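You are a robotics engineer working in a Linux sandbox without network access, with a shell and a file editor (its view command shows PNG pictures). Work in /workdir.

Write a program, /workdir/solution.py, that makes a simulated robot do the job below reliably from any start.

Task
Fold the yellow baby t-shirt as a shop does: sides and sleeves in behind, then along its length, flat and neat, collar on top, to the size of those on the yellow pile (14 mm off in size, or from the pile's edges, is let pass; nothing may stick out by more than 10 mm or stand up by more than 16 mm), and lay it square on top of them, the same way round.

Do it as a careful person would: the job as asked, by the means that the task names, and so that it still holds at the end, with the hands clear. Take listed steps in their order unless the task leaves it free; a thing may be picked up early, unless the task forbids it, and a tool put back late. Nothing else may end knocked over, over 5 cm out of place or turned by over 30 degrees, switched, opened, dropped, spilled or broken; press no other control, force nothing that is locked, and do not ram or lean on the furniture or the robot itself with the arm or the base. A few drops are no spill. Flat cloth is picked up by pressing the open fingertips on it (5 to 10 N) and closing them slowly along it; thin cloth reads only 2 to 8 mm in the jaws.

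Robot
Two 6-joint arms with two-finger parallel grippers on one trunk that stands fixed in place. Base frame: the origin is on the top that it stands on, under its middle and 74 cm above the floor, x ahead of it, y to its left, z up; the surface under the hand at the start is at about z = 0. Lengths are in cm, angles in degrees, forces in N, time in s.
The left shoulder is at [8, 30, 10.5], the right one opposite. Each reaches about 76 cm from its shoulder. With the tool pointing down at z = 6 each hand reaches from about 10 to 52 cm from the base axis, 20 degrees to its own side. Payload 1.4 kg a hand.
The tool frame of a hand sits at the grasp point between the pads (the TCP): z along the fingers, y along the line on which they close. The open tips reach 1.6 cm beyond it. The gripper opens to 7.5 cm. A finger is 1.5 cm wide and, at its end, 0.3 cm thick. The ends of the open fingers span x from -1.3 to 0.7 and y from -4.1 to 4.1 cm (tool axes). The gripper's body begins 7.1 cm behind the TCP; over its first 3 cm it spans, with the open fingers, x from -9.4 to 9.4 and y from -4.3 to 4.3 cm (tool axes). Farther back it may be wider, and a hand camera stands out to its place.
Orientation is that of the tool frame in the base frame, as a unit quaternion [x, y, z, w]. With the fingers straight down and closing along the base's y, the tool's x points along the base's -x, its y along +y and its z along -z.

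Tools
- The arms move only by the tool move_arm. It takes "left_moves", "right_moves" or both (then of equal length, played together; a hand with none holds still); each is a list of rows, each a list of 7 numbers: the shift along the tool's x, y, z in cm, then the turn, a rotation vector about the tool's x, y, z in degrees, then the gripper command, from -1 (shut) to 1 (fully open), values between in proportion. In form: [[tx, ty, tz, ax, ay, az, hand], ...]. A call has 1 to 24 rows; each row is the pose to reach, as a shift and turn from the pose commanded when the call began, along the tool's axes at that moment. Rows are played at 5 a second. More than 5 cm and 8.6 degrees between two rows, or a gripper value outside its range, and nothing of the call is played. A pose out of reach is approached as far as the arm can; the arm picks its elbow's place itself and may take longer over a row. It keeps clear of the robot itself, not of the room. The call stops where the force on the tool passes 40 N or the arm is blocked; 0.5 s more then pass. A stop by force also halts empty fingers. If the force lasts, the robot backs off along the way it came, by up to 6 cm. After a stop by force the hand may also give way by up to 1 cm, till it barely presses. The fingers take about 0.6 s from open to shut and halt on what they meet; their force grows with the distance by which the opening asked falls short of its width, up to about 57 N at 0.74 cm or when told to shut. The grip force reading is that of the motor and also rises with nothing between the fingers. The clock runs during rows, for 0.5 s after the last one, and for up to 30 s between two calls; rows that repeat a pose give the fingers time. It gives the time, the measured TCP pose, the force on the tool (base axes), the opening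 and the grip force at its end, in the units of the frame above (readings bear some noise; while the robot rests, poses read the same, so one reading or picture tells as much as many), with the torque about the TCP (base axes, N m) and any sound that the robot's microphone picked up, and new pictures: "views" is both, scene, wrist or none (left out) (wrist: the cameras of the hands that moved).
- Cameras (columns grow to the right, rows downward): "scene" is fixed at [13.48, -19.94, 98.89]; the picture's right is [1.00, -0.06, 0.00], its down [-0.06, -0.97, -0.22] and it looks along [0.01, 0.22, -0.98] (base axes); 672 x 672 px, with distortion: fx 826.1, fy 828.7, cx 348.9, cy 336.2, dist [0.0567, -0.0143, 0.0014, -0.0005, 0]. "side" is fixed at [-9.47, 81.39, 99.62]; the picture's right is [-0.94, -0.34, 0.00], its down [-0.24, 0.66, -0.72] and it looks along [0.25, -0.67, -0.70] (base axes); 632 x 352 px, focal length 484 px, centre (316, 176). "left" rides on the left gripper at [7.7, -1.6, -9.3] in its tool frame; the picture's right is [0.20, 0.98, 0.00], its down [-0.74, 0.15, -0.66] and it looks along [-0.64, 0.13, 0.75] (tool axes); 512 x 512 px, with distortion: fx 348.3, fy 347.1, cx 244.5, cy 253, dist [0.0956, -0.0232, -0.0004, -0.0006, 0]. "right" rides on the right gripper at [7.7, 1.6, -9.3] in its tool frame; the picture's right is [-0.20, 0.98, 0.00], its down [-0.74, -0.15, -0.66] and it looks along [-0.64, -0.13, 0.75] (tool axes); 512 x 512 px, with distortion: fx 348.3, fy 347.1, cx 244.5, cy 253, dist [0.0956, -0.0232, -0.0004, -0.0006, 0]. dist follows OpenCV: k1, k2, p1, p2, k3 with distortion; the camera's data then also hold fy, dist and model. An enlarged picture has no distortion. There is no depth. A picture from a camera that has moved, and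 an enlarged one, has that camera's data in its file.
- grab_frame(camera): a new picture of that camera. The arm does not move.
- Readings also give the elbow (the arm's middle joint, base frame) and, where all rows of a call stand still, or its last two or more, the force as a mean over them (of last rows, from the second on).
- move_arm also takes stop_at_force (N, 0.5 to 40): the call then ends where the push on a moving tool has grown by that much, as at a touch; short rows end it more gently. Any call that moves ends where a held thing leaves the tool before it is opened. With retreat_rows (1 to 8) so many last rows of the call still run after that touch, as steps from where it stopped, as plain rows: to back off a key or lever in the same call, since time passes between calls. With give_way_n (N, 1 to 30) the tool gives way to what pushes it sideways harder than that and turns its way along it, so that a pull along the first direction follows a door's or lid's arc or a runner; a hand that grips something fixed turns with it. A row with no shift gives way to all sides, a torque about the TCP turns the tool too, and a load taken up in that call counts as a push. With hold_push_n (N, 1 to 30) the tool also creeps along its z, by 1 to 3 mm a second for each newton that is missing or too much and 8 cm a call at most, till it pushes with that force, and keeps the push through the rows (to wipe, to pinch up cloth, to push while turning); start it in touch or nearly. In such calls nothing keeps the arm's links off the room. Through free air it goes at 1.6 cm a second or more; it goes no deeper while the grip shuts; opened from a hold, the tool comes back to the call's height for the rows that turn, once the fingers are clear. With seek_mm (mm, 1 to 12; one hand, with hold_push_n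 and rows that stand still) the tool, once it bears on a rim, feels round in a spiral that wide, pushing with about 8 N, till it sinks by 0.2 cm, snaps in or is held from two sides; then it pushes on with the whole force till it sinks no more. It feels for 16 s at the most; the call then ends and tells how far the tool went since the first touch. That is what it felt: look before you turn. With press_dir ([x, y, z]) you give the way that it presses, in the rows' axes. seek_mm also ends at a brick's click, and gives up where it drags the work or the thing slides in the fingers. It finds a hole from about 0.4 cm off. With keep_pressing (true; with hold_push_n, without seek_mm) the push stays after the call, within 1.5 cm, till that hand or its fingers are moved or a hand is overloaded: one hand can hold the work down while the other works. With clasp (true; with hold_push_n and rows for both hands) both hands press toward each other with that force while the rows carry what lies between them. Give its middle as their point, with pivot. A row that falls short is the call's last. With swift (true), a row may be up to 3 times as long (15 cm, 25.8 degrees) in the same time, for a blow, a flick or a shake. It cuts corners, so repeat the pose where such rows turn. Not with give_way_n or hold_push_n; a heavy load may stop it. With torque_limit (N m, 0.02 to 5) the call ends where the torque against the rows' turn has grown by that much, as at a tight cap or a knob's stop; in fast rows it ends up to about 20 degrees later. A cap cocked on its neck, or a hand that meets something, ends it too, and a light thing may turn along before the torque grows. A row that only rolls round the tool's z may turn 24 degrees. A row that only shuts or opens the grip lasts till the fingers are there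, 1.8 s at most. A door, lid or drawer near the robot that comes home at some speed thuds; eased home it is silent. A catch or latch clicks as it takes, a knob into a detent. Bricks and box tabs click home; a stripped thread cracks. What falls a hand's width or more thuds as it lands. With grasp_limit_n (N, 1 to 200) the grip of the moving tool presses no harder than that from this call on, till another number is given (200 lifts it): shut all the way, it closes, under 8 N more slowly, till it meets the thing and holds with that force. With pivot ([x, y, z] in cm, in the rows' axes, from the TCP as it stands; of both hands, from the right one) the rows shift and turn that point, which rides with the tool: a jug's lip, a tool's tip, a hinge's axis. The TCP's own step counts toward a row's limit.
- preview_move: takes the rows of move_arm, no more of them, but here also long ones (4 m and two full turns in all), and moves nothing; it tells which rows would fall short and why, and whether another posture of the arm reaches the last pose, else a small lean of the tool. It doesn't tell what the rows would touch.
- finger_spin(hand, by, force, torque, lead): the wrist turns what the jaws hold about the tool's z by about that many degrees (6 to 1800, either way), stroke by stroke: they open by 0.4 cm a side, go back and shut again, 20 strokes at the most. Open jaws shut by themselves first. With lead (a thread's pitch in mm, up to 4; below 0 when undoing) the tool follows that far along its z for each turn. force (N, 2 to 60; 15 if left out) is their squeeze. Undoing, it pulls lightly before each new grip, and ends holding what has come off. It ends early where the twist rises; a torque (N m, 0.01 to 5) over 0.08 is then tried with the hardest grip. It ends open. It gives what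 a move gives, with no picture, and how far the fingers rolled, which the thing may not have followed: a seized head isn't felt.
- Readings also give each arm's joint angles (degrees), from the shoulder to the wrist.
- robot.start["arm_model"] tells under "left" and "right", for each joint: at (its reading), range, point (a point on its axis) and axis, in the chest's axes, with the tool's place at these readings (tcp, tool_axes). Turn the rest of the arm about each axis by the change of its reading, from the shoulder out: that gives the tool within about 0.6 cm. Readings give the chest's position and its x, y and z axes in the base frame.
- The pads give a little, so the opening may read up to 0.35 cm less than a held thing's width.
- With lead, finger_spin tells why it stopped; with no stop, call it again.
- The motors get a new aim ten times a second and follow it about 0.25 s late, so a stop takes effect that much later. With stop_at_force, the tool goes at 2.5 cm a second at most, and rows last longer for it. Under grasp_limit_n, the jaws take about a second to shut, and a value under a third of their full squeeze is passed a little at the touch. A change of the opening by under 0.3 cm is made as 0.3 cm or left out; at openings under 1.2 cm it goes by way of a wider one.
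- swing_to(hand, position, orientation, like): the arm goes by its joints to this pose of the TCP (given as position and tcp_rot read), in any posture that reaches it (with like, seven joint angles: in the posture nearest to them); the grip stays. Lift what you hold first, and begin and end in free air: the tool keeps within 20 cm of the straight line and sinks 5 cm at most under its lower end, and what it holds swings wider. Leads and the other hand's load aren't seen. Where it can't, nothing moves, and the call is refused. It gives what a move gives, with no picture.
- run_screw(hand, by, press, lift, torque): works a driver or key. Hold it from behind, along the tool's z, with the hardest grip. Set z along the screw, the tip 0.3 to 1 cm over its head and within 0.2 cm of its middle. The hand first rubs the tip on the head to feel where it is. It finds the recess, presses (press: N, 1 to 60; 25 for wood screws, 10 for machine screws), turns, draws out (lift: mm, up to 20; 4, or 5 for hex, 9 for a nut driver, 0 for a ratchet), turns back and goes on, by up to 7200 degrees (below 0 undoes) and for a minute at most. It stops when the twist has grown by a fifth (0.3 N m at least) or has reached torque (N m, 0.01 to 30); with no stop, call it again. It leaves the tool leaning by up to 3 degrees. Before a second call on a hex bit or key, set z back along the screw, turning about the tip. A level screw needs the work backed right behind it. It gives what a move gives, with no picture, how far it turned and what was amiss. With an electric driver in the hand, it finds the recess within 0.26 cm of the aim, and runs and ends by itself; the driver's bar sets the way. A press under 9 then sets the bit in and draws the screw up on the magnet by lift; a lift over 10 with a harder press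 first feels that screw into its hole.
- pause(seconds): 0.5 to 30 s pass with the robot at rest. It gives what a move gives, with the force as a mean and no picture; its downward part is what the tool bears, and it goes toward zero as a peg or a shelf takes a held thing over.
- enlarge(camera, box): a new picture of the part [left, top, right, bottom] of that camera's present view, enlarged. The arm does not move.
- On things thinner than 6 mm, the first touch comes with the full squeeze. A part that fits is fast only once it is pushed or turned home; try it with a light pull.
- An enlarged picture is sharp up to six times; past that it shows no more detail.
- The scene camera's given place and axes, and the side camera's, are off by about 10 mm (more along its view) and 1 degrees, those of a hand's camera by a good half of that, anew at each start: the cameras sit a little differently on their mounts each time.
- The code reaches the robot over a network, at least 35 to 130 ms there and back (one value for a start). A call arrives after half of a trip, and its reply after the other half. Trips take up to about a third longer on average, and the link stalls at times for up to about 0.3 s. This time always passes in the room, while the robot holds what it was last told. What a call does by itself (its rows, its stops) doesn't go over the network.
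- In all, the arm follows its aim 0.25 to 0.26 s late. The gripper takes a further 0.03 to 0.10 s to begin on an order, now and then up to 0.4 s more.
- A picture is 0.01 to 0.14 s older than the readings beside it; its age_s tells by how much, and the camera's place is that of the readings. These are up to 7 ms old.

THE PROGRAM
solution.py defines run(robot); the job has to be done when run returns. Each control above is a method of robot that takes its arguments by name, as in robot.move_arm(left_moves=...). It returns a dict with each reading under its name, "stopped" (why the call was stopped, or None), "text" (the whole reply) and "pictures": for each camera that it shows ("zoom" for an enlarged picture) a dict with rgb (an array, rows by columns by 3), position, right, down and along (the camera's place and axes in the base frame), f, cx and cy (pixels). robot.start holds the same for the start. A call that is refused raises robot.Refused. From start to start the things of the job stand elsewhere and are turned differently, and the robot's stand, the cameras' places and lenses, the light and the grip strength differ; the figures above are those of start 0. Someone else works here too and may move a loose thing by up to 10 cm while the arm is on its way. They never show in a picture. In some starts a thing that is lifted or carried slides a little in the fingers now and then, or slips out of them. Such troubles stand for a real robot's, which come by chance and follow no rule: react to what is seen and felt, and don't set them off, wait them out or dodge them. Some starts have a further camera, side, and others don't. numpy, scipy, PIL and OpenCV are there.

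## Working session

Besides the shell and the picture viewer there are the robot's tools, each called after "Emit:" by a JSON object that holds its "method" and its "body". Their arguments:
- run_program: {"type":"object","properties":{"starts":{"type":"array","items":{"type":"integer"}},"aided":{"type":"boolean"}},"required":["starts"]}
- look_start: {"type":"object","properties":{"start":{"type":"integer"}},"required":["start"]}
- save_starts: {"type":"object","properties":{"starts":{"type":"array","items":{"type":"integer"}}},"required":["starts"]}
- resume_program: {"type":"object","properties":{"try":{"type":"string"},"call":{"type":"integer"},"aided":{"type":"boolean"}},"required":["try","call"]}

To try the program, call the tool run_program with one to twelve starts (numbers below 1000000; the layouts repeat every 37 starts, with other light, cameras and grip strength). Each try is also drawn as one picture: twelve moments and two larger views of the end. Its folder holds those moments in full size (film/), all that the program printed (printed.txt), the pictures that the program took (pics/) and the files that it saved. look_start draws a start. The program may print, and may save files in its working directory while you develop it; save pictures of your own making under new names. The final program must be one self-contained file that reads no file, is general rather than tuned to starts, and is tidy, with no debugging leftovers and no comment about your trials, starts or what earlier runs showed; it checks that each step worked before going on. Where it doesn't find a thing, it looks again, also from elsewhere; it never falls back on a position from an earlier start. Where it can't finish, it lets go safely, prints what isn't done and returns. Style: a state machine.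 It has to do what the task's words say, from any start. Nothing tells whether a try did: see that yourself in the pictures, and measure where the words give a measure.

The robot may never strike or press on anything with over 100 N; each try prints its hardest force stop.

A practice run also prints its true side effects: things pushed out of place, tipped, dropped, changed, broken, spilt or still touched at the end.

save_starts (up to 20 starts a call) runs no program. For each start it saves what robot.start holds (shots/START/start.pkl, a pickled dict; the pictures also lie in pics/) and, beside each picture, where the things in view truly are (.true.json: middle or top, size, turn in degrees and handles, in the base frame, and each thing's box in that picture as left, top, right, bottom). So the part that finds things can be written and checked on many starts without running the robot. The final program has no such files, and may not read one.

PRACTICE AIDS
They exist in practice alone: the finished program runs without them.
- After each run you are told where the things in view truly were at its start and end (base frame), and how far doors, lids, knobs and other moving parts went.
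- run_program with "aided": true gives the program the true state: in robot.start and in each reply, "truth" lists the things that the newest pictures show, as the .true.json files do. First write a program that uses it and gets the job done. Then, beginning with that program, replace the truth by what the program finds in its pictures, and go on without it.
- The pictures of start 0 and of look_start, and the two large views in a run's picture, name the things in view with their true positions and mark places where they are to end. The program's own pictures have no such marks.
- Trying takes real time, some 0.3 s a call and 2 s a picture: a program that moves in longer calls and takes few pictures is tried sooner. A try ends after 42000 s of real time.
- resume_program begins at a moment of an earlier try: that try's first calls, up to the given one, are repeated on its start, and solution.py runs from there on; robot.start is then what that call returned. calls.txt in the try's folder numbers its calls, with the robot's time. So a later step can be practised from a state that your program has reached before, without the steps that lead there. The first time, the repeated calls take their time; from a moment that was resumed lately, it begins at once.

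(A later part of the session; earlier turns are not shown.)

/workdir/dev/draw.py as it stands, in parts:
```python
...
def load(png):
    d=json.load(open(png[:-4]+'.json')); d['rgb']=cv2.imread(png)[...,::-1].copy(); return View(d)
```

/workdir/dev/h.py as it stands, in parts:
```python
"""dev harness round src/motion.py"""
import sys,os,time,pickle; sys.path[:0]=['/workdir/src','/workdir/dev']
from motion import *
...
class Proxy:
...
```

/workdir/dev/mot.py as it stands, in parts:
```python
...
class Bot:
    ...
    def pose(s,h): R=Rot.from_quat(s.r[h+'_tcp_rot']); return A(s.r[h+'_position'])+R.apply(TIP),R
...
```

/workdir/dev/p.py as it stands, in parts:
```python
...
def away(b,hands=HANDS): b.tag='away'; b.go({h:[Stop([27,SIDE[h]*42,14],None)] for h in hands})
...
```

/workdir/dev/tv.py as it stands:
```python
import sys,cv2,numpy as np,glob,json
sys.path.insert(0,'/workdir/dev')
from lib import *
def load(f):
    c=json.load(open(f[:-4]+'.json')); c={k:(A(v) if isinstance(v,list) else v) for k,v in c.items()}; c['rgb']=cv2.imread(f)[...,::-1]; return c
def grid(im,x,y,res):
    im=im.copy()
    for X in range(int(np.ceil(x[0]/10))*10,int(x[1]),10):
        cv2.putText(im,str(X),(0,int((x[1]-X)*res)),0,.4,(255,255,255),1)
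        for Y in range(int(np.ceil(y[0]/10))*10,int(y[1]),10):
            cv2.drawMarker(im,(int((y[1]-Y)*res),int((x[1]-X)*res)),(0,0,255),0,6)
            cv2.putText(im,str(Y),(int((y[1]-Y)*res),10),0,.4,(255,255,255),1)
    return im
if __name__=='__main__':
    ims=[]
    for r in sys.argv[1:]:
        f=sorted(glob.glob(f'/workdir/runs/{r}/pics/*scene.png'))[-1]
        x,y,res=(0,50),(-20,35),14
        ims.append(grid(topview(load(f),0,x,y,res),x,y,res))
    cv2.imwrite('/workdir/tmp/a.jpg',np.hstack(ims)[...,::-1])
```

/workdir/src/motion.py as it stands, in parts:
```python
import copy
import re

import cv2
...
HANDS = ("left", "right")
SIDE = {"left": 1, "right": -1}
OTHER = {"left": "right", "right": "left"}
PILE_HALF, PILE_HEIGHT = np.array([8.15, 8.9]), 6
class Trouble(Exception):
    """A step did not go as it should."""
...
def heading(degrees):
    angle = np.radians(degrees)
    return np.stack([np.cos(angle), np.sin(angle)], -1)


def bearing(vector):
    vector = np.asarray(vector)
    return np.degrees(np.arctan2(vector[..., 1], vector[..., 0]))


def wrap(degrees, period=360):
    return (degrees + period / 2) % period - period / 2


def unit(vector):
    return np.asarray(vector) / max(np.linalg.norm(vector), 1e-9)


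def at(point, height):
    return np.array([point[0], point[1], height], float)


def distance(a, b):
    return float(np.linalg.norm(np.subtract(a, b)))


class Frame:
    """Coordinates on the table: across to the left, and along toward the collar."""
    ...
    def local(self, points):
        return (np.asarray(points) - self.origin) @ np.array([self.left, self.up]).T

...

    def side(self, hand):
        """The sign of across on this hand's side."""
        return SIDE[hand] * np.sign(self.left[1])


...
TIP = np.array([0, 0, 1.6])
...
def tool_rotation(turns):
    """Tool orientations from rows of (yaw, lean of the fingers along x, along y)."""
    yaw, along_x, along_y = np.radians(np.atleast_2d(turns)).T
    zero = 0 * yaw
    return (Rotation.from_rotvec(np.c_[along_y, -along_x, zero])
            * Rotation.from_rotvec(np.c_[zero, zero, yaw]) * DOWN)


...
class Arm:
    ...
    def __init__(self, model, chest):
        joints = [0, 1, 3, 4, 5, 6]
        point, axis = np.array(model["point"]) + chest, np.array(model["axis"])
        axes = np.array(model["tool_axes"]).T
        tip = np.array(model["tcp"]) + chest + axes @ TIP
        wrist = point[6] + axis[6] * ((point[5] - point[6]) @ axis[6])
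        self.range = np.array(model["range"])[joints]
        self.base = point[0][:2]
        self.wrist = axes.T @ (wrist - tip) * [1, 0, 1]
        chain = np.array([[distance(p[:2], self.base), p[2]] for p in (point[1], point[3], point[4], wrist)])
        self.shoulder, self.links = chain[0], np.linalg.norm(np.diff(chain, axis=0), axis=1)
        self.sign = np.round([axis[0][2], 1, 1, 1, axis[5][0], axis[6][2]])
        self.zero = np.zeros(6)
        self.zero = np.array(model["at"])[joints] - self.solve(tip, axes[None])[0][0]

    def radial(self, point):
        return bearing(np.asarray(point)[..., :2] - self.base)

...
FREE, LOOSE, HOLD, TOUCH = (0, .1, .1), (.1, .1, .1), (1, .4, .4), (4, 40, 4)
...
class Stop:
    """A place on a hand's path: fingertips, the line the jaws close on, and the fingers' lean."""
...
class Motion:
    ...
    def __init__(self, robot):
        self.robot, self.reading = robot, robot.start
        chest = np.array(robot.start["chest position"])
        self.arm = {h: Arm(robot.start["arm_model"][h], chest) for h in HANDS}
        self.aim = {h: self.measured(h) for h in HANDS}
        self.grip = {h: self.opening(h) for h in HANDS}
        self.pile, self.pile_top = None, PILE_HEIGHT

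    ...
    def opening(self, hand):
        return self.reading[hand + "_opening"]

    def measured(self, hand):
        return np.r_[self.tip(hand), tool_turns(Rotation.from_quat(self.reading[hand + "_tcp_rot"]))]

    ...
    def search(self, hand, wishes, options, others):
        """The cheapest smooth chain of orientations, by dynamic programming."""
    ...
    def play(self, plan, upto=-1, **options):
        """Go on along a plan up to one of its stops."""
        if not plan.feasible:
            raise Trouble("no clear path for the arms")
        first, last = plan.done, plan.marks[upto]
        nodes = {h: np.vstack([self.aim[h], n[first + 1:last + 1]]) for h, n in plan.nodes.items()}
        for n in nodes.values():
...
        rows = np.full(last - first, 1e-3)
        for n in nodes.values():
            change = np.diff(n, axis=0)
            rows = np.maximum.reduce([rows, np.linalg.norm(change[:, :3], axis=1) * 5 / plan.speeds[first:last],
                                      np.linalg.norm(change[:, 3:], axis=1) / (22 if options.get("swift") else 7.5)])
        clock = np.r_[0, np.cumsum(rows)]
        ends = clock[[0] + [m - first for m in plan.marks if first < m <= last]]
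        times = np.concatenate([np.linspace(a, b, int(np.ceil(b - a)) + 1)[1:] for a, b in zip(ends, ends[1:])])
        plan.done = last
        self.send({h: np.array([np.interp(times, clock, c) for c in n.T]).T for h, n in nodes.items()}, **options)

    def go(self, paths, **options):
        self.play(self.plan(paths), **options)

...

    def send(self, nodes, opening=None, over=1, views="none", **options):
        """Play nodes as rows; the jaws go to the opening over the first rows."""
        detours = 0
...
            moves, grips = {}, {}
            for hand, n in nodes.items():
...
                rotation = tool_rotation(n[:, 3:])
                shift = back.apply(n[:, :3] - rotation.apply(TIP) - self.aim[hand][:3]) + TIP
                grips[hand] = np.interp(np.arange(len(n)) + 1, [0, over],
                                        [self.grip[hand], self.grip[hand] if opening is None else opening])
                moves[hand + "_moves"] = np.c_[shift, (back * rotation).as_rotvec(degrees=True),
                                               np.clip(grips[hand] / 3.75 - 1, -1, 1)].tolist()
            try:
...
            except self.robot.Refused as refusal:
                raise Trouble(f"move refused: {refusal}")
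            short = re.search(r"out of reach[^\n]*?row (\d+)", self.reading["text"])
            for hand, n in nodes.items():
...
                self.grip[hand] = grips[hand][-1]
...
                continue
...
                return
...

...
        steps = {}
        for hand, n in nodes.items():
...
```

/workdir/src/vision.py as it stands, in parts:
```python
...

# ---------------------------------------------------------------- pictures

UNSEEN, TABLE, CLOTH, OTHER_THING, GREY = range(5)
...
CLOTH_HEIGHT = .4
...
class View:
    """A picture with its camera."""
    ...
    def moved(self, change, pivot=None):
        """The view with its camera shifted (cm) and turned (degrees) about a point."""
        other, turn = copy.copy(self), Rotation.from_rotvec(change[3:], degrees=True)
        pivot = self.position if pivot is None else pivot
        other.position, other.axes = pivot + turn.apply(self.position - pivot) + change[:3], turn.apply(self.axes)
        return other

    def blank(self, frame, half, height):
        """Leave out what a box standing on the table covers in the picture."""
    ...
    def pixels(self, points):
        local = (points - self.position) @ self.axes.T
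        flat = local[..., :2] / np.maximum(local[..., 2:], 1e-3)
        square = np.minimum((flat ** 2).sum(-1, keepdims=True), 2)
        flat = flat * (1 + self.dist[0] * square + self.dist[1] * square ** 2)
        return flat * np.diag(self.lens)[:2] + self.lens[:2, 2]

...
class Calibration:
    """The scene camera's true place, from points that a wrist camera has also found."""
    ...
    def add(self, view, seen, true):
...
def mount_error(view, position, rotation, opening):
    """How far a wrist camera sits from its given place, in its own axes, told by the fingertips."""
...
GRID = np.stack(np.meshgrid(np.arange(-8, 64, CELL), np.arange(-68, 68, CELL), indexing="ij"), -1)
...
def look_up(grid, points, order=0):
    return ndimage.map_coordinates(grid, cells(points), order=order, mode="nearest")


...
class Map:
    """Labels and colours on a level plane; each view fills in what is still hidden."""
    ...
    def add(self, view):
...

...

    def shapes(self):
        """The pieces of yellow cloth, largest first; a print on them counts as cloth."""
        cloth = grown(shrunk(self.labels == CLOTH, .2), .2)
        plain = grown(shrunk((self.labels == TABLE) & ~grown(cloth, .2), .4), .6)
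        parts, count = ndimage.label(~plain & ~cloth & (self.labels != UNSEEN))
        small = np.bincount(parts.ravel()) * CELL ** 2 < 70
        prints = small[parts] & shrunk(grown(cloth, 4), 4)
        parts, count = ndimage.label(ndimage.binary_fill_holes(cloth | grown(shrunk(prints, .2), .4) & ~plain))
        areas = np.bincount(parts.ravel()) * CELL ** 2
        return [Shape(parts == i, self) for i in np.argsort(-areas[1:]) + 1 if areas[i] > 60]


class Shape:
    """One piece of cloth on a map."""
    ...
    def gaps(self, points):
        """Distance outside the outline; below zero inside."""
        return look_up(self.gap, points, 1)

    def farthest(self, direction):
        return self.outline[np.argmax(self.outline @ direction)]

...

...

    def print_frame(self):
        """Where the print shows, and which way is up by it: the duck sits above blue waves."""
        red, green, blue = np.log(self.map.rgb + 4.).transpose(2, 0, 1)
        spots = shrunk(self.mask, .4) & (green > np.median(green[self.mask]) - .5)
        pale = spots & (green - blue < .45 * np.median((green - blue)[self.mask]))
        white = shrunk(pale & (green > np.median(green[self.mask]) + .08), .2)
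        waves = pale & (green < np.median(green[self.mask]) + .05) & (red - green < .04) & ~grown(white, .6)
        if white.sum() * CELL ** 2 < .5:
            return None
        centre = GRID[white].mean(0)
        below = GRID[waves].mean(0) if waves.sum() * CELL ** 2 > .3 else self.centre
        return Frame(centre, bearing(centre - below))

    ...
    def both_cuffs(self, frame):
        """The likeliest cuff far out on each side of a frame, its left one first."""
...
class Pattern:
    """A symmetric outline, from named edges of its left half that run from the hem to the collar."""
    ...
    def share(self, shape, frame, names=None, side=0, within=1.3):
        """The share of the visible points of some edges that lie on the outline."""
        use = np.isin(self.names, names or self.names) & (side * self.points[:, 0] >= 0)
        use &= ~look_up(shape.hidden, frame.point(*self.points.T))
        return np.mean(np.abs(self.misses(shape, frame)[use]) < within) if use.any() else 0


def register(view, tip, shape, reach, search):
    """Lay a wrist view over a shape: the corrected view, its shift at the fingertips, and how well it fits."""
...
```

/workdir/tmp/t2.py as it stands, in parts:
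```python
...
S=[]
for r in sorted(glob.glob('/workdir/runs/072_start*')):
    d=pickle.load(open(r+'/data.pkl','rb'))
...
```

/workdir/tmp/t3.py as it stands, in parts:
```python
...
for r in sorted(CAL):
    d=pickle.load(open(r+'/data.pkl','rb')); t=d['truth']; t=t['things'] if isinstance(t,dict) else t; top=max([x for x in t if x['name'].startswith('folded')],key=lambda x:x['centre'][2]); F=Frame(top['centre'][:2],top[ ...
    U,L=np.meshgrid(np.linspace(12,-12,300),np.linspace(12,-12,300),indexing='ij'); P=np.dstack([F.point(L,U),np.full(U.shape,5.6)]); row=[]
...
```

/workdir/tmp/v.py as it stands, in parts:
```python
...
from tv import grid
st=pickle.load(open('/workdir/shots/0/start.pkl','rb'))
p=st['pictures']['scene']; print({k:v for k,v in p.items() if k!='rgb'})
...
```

View /workdir/tmp/a.jpg

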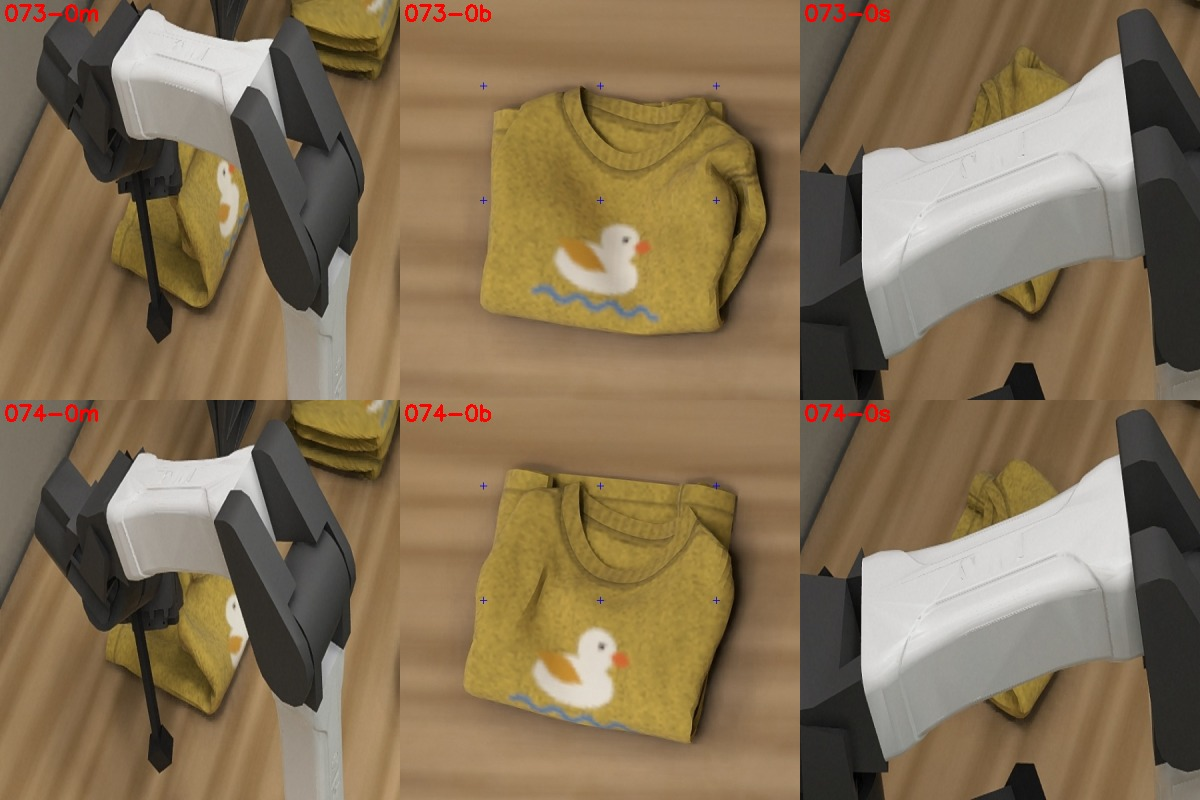

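```bash
cd /workdir
python3 - <<'E'
s=open('/workdir/src/motion.py').read()
a=s.index("    def send(self")
s=s[:a]+'''    def send(self, nodes, opening=None, over=1, views="none", **options):
        """Play nodes as rows; the jaws go to the opening over the first rows."""
        detours = 0
        while count := len(next(iter(nodes.values()))):
            moves, grips = {}, {}
            for hand, n in nodes.items():
                n, back = n[:24], tool_rotation(self.aim[hand][3:])[0].inv()
                rotation = tool_rotation(n[:, 3:])
                shift = back.apply(n[:, :3] - rotation.apply(TIP) - self.aim[hand][:3]) + TIP
                grips[hand] = np.interp(np.arange(len(n)) + 1, [0, over],
                                        [self.grip[hand], self.grip[hand] if opening is None else opening])
                moves[hand + "_moves"] = np.c_[shift, (back * rotation).as_rotvec(degrees=True),
                                               np.clip(grips[hand] / 3.75 - 1, -1, 1)].tolist()
            try:
                self.reading = self.robot.move_arm(**moves, **options, views=views if count <= 24 else "none")
            except self.robot.Refused as refusal:
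                raise Trouble(f"move refused: {refusal}")
            short = re.search(r"out of reach[^\\n]*?row (\\d+)", self.reading["text"])
            for hand, n in nodes.items():
                self.aim[hand] = self.measured(hand) if short or self.reading["stopped"] else n[:24][-1].copy()
                self.grip[hand] = grips[hand][-1]
            if self.reading["stopped"]:
                raise Trouble(self.reading["stopped"])
            if not short:
                nodes = {h: n[24:] for h, n in nodes.items()}
                continue
            detours, row = detours + 1, int(short.group(1))
            if row >= count and all(distance(self.tip(h), n[-1, :3]) < 1.5 for h, n in nodes.items()):
                return
            if detours > 3:
                raise Trouble("a pose is out of reach")
            nodes = self.rejoined({h: n[min(row + 1, count - 1):] for h, n in nodes.items()})

    def rejoined(self, nodes):
        """Nodes with rows put before them that lead there from the present pose."""
        steps = {}
        for hand, n in nodes.items():
            self.aim[hand][3] = n[0, 3] + wrap(self.aim[hand][3] - n[0, 3])
            steps[hand] = n[0] - self.aim[hand]
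        rows = 1 + int(max(max(np.linalg.norm(s[:3]) / 3, np.linalg.norm(s[3:]) / 7) for s in steps.values()))
        return {h: np.vstack([np.linspace(self.aim[h], n[0], rows + 1)[1:], n[1:]]) for h, n in nodes.items()}
'''
s=s.replace("import copy\n","import copy\nimport re\n")
s=s.replace('''        nodes = {h: np.vstack([self.aim[h], n[first + 1:last + 1]]) for h, n in plan.nodes.items()}
''','''        nodes = {h: np.vstack([self.aim[h], n[first + 1:last + 1]]) for h, n in plan.nodes.items()}
        for n in nodes.values():
            n[0, 3] = n[1, 3] + wrap(n[0, 3] - n[1, 3])
''')
s=s.replace('''    def side(self, hand):''','''    def shifted(self, across, along, turn=0):
        return Frame(self.point(across, along), self.angle + turn)

    def side(self, hand):''')
open('/workdir/src/motion.py','w').write(s)

s=open('/workdir/src/vision.py').read()
s=s.replace('''    def shapes(self):''','''    def far_edge(self):
        """How far ahead the table is seen to end; endless where the picture ends first."""
        middle = self.labels[:, np.abs(GRID[0, :, 1]) < 20]
        seen, top = (middle != UNSEEN).mean(1), np.isin(middle, (TABLE, CLOTH)).mean(1)
        beyond = (GRID[:, 0, 0] > 35) & (seen > .2) & (top < .3 * seen)
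        return GRID[np.argmax(beyond), 0, 0] if beyond.any() else np.inf

    def shapes(self):''')
s=s.replace('''    def print_frame(self):''','''    def edge(self, start, direction):
        """Where a line from inside leaves the cloth."""
        line = start + np.arange(0, 30, .05)[:, None] * direction
        inside = np.flatnonzero(self.gaps(line) < 0)
        return line[inside[-1] if len(inside) else 0]

    def top(self):
        """The top of a stack, without the sides that the camera sees below it."""
        eye = self.map.view.position
        foot = GRID + (eye[:2] - GRID) * (self.map.height - 1) / (eye[2] - 1)
        mask = self.mask & look_up(self.mask | self.hidden, foot)
        return Shape(mask, self.map) if mask.sum() > .3 * self.mask.sum() else self

    def print_frame(self):''')
open('/workdir/src/vision.py','w').write(s)
E
cat > src/hands.py <<'E'
from vision import *

# ---------------------------------------------------------------- handling cloth

STEADY = (1, 1, 1)
EMPTY = .1
HOVER, PRESS = 2.2, -.8
WIDE = 7.5
PARK = np.array([15, 50, 14])


class Grip:
    """Where a hand takes the cloth: a point on its edge, the way into it, and how deep."""

    def __init__(self, point, inward, bite=2, opening=4, jaws=None, floor=0):
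        self.point, self.inward, self.opening, self.floor = np.array(point), np.array(inward), opening, floor
        self.jaws = bearing(inward) if jaws is None else jaws
        self.spot = self.point + self.inward * (bite - opening / 2 if jaws is None else bite)
        self.held = self.point + self.inward * bite
        self.sweep = self.inward * opening / 4 * (jaws is None)

    def approach(self, hover=HOVER):
        """Stops high above the cloth, twice just over it for a look and a correction, and pressing on it."""
        over = Stop(at(self.spot, self.floor + hover), self.jaws, TOUCH, speed=14)
        return [Stop(at(self.spot, self.floor + 8), self.jaws), over, over,
                Stop(at(self.spot, self.floor + PRESS), self.jaws, TOUCH, speed=9)]


def arc(start, end, jaws, rise, rest, swing=0, tilt=0, lean=0, roll=0):
    """Stops that carry a held edge over in a bow."""
    middle, way, radius = (start + end) / 2, unit(end - start), distance(start, end) / 2
    return [Stop(at(middle - way * radius * np.cos(np.pi * share) + swing * np.sin(np.pi * share),
                    .4 + (rest - .4) * share + rise * radius * np.sin(np.pi * share)),
                 jaws + roll * share, STEADY, lean - way * tilt * share, speed=14) for share in (.2, .4, .6, .8, 1)]


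def leaving(stop, way):
    """Two stops that lead opened fingers off the cloth."""
    return [Stop(stop.tip + at(way, .3 * np.linalg.norm(way)), stop.jaws, STEADY, stop.lean, speed=10),
            Stop(stop.tip + at(1.7 * way, 6), stop.jaws, HOLD, .7 * stop.lean)]


def in_turn(grips, first, lean):
    """Approaches for two grips so close that only one hand at a time can stand upright."""
    paths = {}
    for hand, grip in grips.items():
        _, _, over, down = grip.approach(3.5)
        wait = Stop(at(grip.spot - 7 * grip.inward, grip.floor + 7), grip.jaws, HOLD, 30 * grip.inward)
        aside = Stop(at(grip.spot + grip.sweep, grip.floor + 1.6), grip.jaws, STEADY, lean * grip.inward, speed=9)
        paths[hand] = [wait, over, down, aside, aside, aside] if hand == first else [wait] * 4 + [over, down]
    return paths


class Hands(Motion):
    """Looking, pinching and pressing."""

    def __init__(self, robot):
        super().__init__(robot)
        self.calibration = Calibration(robot.start["pictures"]["scene"])
        self.mount = {h: np.zeros(3) for h in HANDS}

    def park(self):
        """Both arms out to their sides, clear of the scene camera's view."""
        places = {h: PARK * [1, SIDE[h], 1] for h in HANDS}
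        paths = {h: [Stop(at(self.aim[h], max(self.aim[h][2], 13)), self.aim[h][3] + 90, LOOSE, self.aim[h][4:] / 2),
                     Stop((28, 36 * SIDE[h], 15)), Stop(places[h])]
                 for h in HANDS if distance(self.aim[h][:3], places[h]) > 2}
        if paths:
            self.go(paths)

    def scene(self):
        return self.calibration.view(self.robot.grab_frame(camera="scene")["pictures"]["scene"])

    def wrist(self, hand):
        """The view of a hand's camera after the last move, set right by the fingertips in it."""
        view = View(self.reading.get("pictures", {}).get(hand) or self.robot.grab_frame(camera=hand)["pictures"][hand])
        error = mount_error(view, np.array(self.reading[hand + "_position"]),
                            Rotation.from_quat(self.reading[hand + "_tcp_rot"]), self.opening(hand))
        if error is not None:
            self.mount[hand] = error
        return view.moved(np.r_[self.mount[hand] @ view.axes, 0, 0, 0])

    def overlook(self, hand, point):
        """The view of a hand's camera from straight above a point."""
        plans = []
        for turn in (90, -90, 130, -130):
            way = heading(self.arm[hand].radial(point) + turn)
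            plan = self.plan({hand: [Stop(at(point - 3 * way, 14), bearing(way) + 90, STEADY, 34 * way)]})
            downward = -tool_rotation(plan.nodes[hand][-1, 3:])[0].apply([-.64, 0, .75])[2]
            plans.append((plan.cost + 500 * (1 - downward), turn, plan))
        self.play(min(plans)[2], opening=WIDE, views="wrist")
        return self.wrist(hand)

    def offset(self, hand, shape):
        """How far the cloth near a hovering hand lies from where the scene picture had it."""
        view, tip = self.wrist(hand).blank(self.pile, PILE_HALF + 1.5, PILE_HEIGHT + .5), self.tip(hand)
        _, shift, fit = register(view, tip, shape, 9, 4)
        if fit < .7:
            return np.zeros(2)
        self.calibration.add(shape.map.view, at(tip[:2] + shift, shape.map.height), at(tip, shape.map.height))
        return -shift

    def confirm(self, shape):
        """Make sure that the cloth still lies where it was seen."""
        now = Map([self.scene()], shape.map.height)
        probes = shape.outline[shape.seen], shape.outward[shape.seen]
        inside, outside = (look_up(now.labels, probes[0] + depth * probes[1]) for depth in (-1.5, 1.5))
        before = look_up(shape.map.labels, probes[0] + 1.5 * probes[1])
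        if np.mean((inside == TABLE) | ((outside == CLOTH) & (before == TABLE))) > .12:
            raise Trouble("the shirt has been moved")

    def take(self, plan, grips, shape):
        """Pinch at the plan's fourth stop, shifted to where the wrist cameras see the cloth."""
        self.play(plan, 1, opening=max(g.opening for g in grips.values()), views="wrist")
        self.confirm(shape)
        for hand in grips:
            plan.nodes[hand][plan.done:, :2] += self.offset(hand, shape) + self.aim[hand][:2] - self.tip(hand)[:2]
        self.play(plan, 3)
        self.pinch(grips)

    def take_in_turn(self, plan, grips, first, shape=None):
        self.play(plan, 1, opening=grips[first].opening)
        if shape:
            self.confirm(shape)
        for hand, stop in ((first, 2), (OTHER[first], 5)):
            self.play(plan, stop)
            self.pinch({hand: grips[hand]})

    def pinch(self, grips):
        """Close pressing fingers along the cloth; where they stay empty, reach a little farther in."""
        for attempt in range(3):
            if attempt:
                self.shift({h: (0, 0, 0) for h in grips}, opening=max(g.opening for g in grips.values()))
                self.shift({h: at(.4 * g.inward - g.sweep, 3) for h, g in grips.items()}, rows=2)
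                self.shift({h: at(.4 * g.inward, -3.1) for h, g in grips.items()}, rows=3)
            self.shift({h: at(g.sweep, 0) for h, g in grips.items()}, rows=2, opening=0, over=2)
            grips = {h: g for h, g in grips.items() if self.opening(h) < EMPTY}
            if not grips:
                return
        raise Trouble("the fingers do not get hold of the cloth")

    def let_go(self, plan, opening=2):
        """Carry on to the last stop but two, open the fingers there, and lead them away."""
        self.play(plan, -3)
        self.shift({h: (0, 0, 0) for h in plan.nodes}, opening=opening)
        self.play(plan)

    def drag_plan(self, moves, height, high=8):
        """Open fingertips press on something and draw it along; moves are (start, end, jaws, turn)."""
        return self.plan({h: [Stop(at(start, height + high), jaws), Stop(at(start, height + 4), jaws, TOUCH, speed=14),
                              Stop(at(start, height), jaws, TOUCH, speed=9),
                              Stop(at(end, height), jaws + turn, TOUCH, speed=9),
                              Stop(at(end, height + high), jaws + turn, HOLD)]
                          for h, (start, end, jaws, turn) in moves.items()})

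    def drag(self, start, end, height, turn=0):
        """Draw something along with the hand and jaws' line that suit best."""
        plans = [self.drag_plan({h: (start, end, self.arm[h].radial(start) + way, turn)}, height)
                 for h in HANDS if distance(self.arm[h].base, start) < 55 for way in (90, 0)]
        self.play(min(plans, key=lambda plan: plan.cost), opening=WIDE)

    def dab(self, frame, spots, floor, opening):
        """Press two fingertips down at each of some places given in a frame."""
        hand = min(HANDS, key=lambda h: abs(distance(self.arm[h].base, frame.origin) - 30))
        jaws = frame.angle + 90
        path = [Stop(at(frame.point(*spots[0]), floor + 8), jaws)]
        for spot in spots:
            path += [Stop(at(frame.point(*spot), floor + height), jaws, HOLD, speed=speed)
                     for height, speed in ((4, 22), (0, 14), (-.05, 1), (4, 22))]
        self.go({hand: path}, opening=opening)
E
cat > src/job.py <<'E'
from hands import *

# ---------------------------------------------------------------- the job

SHIRT_LENGTH = 33.8
FLAT = Pattern(("hem", (0, 0), (12.5, 0)), ("side", (12.5, 0), (12.9, 19.7)), ("sleeve", (12.9, 19.7), (16.3, 19.3)),
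               ("sleeve", (16.3, 19.3), (20.1, 25.2)), ("sleeve", (20.1, 25.2), (13.2, 29.6)),
               ("shoulder", (13.2, 29.6), (6.2, 32.1)), ("collar", (6.2, 32.1), (4.4, SHIRT_LENGTH)),
               ("collar", (4.4, SHIRT_LENGTH), (0, 32.8)))
BODY_ONLY = Pattern(("hem", (0, 0), (12.5, 0)), ("side", (12.5, 0), (12.8, 14)))
FOLDED = Pattern(("crease", (0, -8.3), (6.5, -8.1)), ("side", (6.9, -7.4), (7.8, 5.6)),
                 ("shoulder", (7.6, 5.9), (4.4, 8.3)), ("neck", (4.4, 8.3), (0, 7.3)))
PRINT_PLACE = (.6, -4.4)
PILE_FACE = 5.6


def folded_shirt(view):
    """The frame of a shop-folded shirt on top of a pile in a view, and the share of its outline that shows."""
    found = [(0, None)]
    for shape in Map([view], PILE_FACE).shapes()[:3]:
        shape = shape.top()
        duck = shape.print_frame()
        if duck is None or shape.area > 340:
            continue
        frame = FOLDED.fit(shape, duck.angle + np.arange(-40, 41, 10))
        if distance(frame.local(duck.origin), PRINT_PLACE) < 2 and FOLDED.share(shape, frame, within=.9) > .75:
            found.append((np.mean(~look_up(shape.hidden, frame.point(*FOLDED.points.T))), frame))
    return max(found, key=lambda f: f[0])[::-1]


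def reach_across(frame):
    """Half the extent of a pile along y."""
    return np.abs([frame.left[1], frame.up[1]]) @ PILE_HALF


class Job(Hands):
    """Each state looks, acts and returns the next state; None ends the job."""

    def __init__(self, robot):
        super().__init__(robot)
        self.pile_shift = np.zeros(2)
        self.place = self.frame = None

    # -------- finding things

    def find_pile(self):
        """Look for the pile from above, and with the hands' cameras if too little of it shows."""
        self.park()
        view = self.scene()
        frame, shown = folded_shirt(view)
        if shown < .7:
            blobs = [s.centre for s in Map([view], PILE_FACE).shapes() if abs(s.centre[1]) > 15]
            guesses = [f.origin for f in (frame, self.pile) if f] + sorted(blobs, key=lambda b: -abs(b[1]))[:1]
            frame = self.search_pile(guesses + [np.array([25, y]) for y in (48, -48, 32, -32)])
        self.pile = frame

    def search_pile(self, guesses):
        for point in guesses:
            for _ in range(3):
                view = self.overlook("left" if point[1] > 0 else "right", point)
                frame, _ = folded_shirt(view)
                near = [s.centre for s in Map([view], PILE_FACE).shapes() if distance(s.centre, point) < 20]
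                if frame and distance(frame.origin, point) < 3.5:
                    return frame
                if not near:
                    break
                point = frame.origin if frame else near[0]
        raise Trouble("the pile is not found")

    def find_shirt(self, height=CLOTH_HEIGHT):
        self.park()
        shapes = Map([self.scene().blank(self.pile, PILE_HALF + 1.2, PILE_HEIGHT)], height).shapes()
        if not shapes:
            raise Trouble("the shirt is not found")
        return shapes[0]

    def move_pile(self, target, height=PILE_HEIGHT - 1):
        pile, self.pile = self.pile, None
        try:
            self.drag(pile.origin, target, height)
        finally:
            self.pile = Frame(target, pile.angle)
        self.pile_shift += target - pile.origin

    # -------- states

    def survey(self):
        """Find the pile and choose where the shirt is to lie face down, making room for its sleeves."""
        self.find_pile()
        side = np.sign(self.pile.origin[1])
        room = abs(self.pile.origin[1]) - reach_across(self.pile)
        if room < 20:
            self.move_pile(self.pile.origin + [0, side * (22 - room)])
            return self.survey
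        self.park()
        edge, middle = Map([self.scene()], 0).far_edge(), side * min(room - 25, 0)
        self.place = (Frame((min(edge - 3, 49), middle), 180) if self.pile.up[0] > 0
                      else Frame((np.clip(edge - SHIRT_LENGTH, 9, 13), middle), 0))
        return self.spread

    def spread(self):
        """Lift the shirt by its cuffs and lay it out face up, its collar part folded under."""
        shape = self.find_shirt()
        duck, face_up = shape.print_frame(), Frame(self.place.origin, self.place.angle + 180)
        if duck is None:
            raise Trouble("the shirt's front does not show")
        cuffs, grips, paths = shape.both_cuffs(duck), {}, {}
        forward = face_up.up[0]
        for hand in HANDS:
            _, corner, end, side = cuffs[int(face_up.side(hand) < 0)]
            grip = grips[hand] = Grip(corner + 1.9 * end, side, 2, jaws=bearing(end))
            y = self.place.origin[1] + 17.6 * SIDE[hand]
            top, stop = np.array([30 - 6 * forward, y]), 31 + 12 * forward
            paths[hand] = grip.approach() + [
                Stop(at(grip.spot, 5), grip.jaws, HOLD), Stop(at((grip.spot + top) / 2, 15)), Stop(at(top, 27)),
                Stop((stop - 25 * forward, y, 23), 0), Stop((stop - 13.8 * forward, y, 13), 0, HOLD),
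                Stop((stop - 2.5 * forward, y, 3), 0, HOLD, speed=16), Stop((stop, y, 1.5), 0, HOLD, speed=12)]
            paths[hand] += leaving(paths[hand][-1], np.array([0, SIDE[hand]]))
        plan = self.plan(paths)
        if plan.clash > 0 or plan.cost > 120:
            target = np.array([26, self.place.origin[1]])
            self.drag(shape.centre, target, 0, np.clip(wrap(face_up.angle + 55 - duck.angle), -45, 45))
            return self.spread
        self.take(plan, grips, shape)
        self.play(plan, 7)
        self.let_go(plan, 3.5)
        return self.turn_over

    def turn_over(self):
        """Turn the body over by its hem, so that the whole shirt lies face down."""
        shape = self.find_shirt()
        body = BODY_ONLY.fit(shape, self.place.angle + np.arange(150, 211, 10))
        crease = body.local(shape.edge(body.point(0, 5), body.up))[1]
        grips, paths = {}, {}
        for hand in HANDS:
            outward = body.side(hand) * body.left
            corner = shape.farthest(outward - 2 * body.up)
            grip = grips[hand] = Grip(shape.edge(corner - 1.3 * outward + 3 * body.up, -body.up), body.up)
            across = body.side(hand) * min(abs(body.local(grip.point)[0]) + .2, 11.4)
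            fold, end = body.point(across, crease), self.place.point(-across, 1)
            jaws = grip.jaws + wrap(self.place.angle + 180 - body.angle)
            paths[hand] = grip.approach() + [
                Stop(at(fold - body.up * (crease - 1) * np.cos(a), (crease - 1) * np.sin(a)), grip.jaws, HOLD, speed=16)
                for a in np.radians([25, 55, 85])] + [
                Stop(at(end + 4 * self.place.up, 15), jaws, HOLD, speed=16),
                Stop(at(end + 5 * self.place.up, 5.5), jaws, HOLD, speed=12),
                Stop(at(end, 1.2), jaws, HOLD, 10 * self.place.up, speed=10)]
            paths[hand] += leaving(paths[hand][-1], -self.place.up)
        plan = self.plan(paths)
        self.take(plan, grips, shape)
        self.let_go(plan)
        return self.straighten

    def straighten(self):
        """Draw the shoulders away from the hem until the shirt lies flat."""
        shape = self.find_shirt()
        upper = FLAT.fit(shape, self.place.angle + np.arange(-30, 31, 10), ("sleeve", "shoulder", "collar"))
        slack = upper.local(shape.outline)[:, 1].min()
        if slack > 1:
            goal = self.place.shifted(0, 1)
            moves = {}
            for hand in HANDS:
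                sign = upper.side(hand)
                moves[hand] = (upper.point(12.5 * sign, 27), goal.point(12.7 * sign, 27), upper.angle + 115 * sign,
                               wrap(goal.angle - upper.angle))
            self.play(self.drag_plan(moves, -.4), opening=6)
        return None
E
cat > dev/j.py <<'E'
"""dev harness round src/job.py"""
import sys,os,time,pickle,traceback; sys.path[:0]=['/workdir/src','/workdir/dev']
from job import *
import job,hands,vision
from h import variant,startno,Proxy,A
class DJ(Job):
    def __init__(s,robot,state=None):
        s.f=open('log.txt','w',buffering=1); s.t0=time.time(); s.n=0; s.keep=[]
        if not state: Job.__init__(s,Proxy(robot)); return
        s.robot=Proxy(robot); d=pickle.load(open(state if state[0]=='/' else '/workdir/runs/'+state+'.pkl','rb')); s.robot.calls=d.pop('calls'); s.robot.truth=d.pop('truth'); s.__dict__.update(d)
    def log(s,*a): print(*a,file=s.f)
    def save(s,name):
        d={k:v for k,v in s.__dict__.items() if k not in('f','robot','t0','keep')}; d['reading']={k:v for k,v in s.reading.items() if k!='pictures'}
        pickle.dump(dict(d,calls=s.robot.calls,truth=s.robot.truth),open(name+'.pkl','wb'))
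    def plan(s,paths):
        t=time.process_time(); p=super().plan(paths); s.last=p; return p
    def play(s,plan,*a,**k):
        if plan.done==0: s.log(f'  plan cost={plan.cost:.0f} clash={plan.clash:.1f}')
        super().play(plan,*a,**k)
    def send(s,nodes,**k):
        try: super().send(nodes,**k)
        finally:
            s.log(f"  #{s.robot.calls} t={s.reading['time_s']:.0f} w={time.time()-s.t0:.0f}",*[f"|{h[0]} {s.tip(h).round(1)} d={(s.tip(h)-s.aim[h][:3]).round(1)} {s.aim[h][3:].round()} o={s.opening(h)}" for h in nodes])
    def rejoined(s,nodes): s.log('DETOUR',[l[:150] for l in s.reading['text'].split('\n') if 'reach' in l]); return super().rejoined(nodes)
    def pinch(s,grips):
        c=s.robot.calls
        try: super().pinch(grips)
        finally: s.log('PINCH calls',s.robot.calls-c,*[(h[0],s.opening(h)) for h in grips])
    def offset(s,h,shape):
        n=len(s.calibration.rays); o=super().offset(h,shape); s.log('OFFSET',h,o.round(2) if len(s.calibration.rays)>n else None); return o
    def things(s): t=s.robot.truth; return [] if not t else t['things'] if isinstance(t,dict) else t
    def find_pile(s):
        super().find_pile(); P=[x for x in s.things() if x['name'].startswith('folded')]; s.log('PILE',s.pile.origin.round(1),round(s.pile.angle%360),*[(x['centre'],x['yaw']+90) for x in P if x['centre'][2]>4])
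    def find_shirt(s,*a,**k):
        sh=super().find_shirt(*a,**k); s.n+=1; v=sh.map.view; c=s.place.point(0,17) if s.place else sh.centre; s.picture(f'p{s.n:02d}',v,Frame(c,0),26,sh.map.height,sh)
        x=[x for x in s.things() if x['name'].startswith('yellow baby')]; s.log('SHIRT',s.n,round(sh.area),*[f"top={t['top_z']} z={t['centre'][2]} open={t['lies_open']}" for t in x]); return sh
    def picture(s,name,v,F,half,z,sh=None,n=420):
        U,L=np.meshgrid(np.linspace(half,-half,n),np.linspace(half,-half,n),indexing='ij'); im=cv2.remap(v.rgb,v.pixels(np.dstack([F.point(L,U),np.full(U.shape,z)])).astype(np.float32),None,cv2.INTER_CUBIC)
        if sh is not None:
            for l in ((half-F.local(sh.outline[::4]))*n/2/half).astype(int): cv2.circle(im,tuple(int(x) for x in l),0,(255,0,0),-1)
        cv2.imwrite(name+'.jpg',im[...,::-1])
    def drive(s,first='survey',until=None,limit=30):
        state=getattr(s,first); errs=0
        for k in range(limit):
            name=state.__name__; s.log('STATE',name,'call',s.robot.calls); s.save(f'{name}_{s.robot.calls}')
            if name==until: break
            try: state=state()
            except Trouble as e:
                s.log('TROUBLE',e); print('TROUBLE',name,str(e)[:80]); errs+=1
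                if errs>2: break
                try: s.shift({h:(0,0,0) for h in HANDS},opening=4)
                except Trouble: pass
            if state is None: break
    def rest(s):
        try: s.go({h:[Stop((40,30*SIDE[h],16),90,HOLD,(0,0))] for h in HANDS})
        except Trouble: pass
E
cat > solution.py <<'E'
import sys; sys.path.insert(0,'/workdir/dev')
from j import *
def run(robot):
    b=DJ(robot)
    try: b.drive(limit=9); b.find_shirt(); b.save(f'end_{b.robot.calls}')
    except Exception: b.log(traceback.format_exc()); print('CRASH')
    b.rest()
E
cat > tmp/t4.py <<'E'
import sys,pickle,glob,time; sys.path[:0]=['/workdir/src']
from job import *
for r in sorted(glob.glob('/workdir/runs/072_start*')):
    d=pickle.load(open(r+'/data.pkl','rb')); t=d['truth']; t=t['things'] if isinstance(t,dict) else t; top=max([x for x in t if x['name'].startswith('folded')],key=lambda x:x['centre'][2]); F=Frame(top['centre'][:2],top['yaw']+90); out=[]
    for x in d['D']:
        for c,p in x['pictures'].items():
            if x['name']=='park' and c!='scene': continue
            f,sh=folded_shirt(View(p)); out.append(x['name'][0]+(':-' if f is None else f':{F.local(f.origin).round(1)}{wrap(f.angle-F.angle):.0f}/{sh:.1f}'.replace(' ',',').replace(',,',',')))
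    print(r[-7:],*out)
s=pickle.load(open('/workdir/shots/0/start.pkl','rb')); print(s['arm_model']['left']['range'])
E
time python3 tmp/t4.py
```

```text
_start0 p:[,0.2,-2.3]1/1.0 t:- t:- t:- t:- t:- s:- s:- r:-
start20 p:[,1.5,-0.2]1/1.0 t:[,1.5,-0.2]1/1.0 t:[,1.5,-0.2]1/1.0 t:- t:- t:[,1.5,-0.2]1/0.8 s:- s:[,0.6,-0.2]-7/0.7 r:-
start23 p:[-2.1,-0.1]1/1.0 t:- t:- t:- t:- t:- s:- s:-
start28 p:[-1.5,-0.6]2/1.0 t:[-1.4,-0.7]2/0.9 t:- t:- t:- t:- s:- s:- r:-
start31 p:[,1.2,-1.3]-1/0.5 t:[,1.2,-1.3]-1/0.5 t:[,1.2,-1.3]-1/0.4 t:- t:[,0.4,-1.3]-5/0.3 t:[,1.1,-1.3]0/0.5 s:- s:-
start33 p:[-0.1,-0.7]2/1.0 t:- t:- t:- t:- t:- s:- s:-
[[-148.0, 173.0], [-88.0, 118.0], [0.0, 0.0], [2.0, 175.0], [-88.0, 88.0], [2.0, 178.0], [-118.0, 118.0]]
real	0m11.011s
user	0m10.609s
sys	0m0.592s
```

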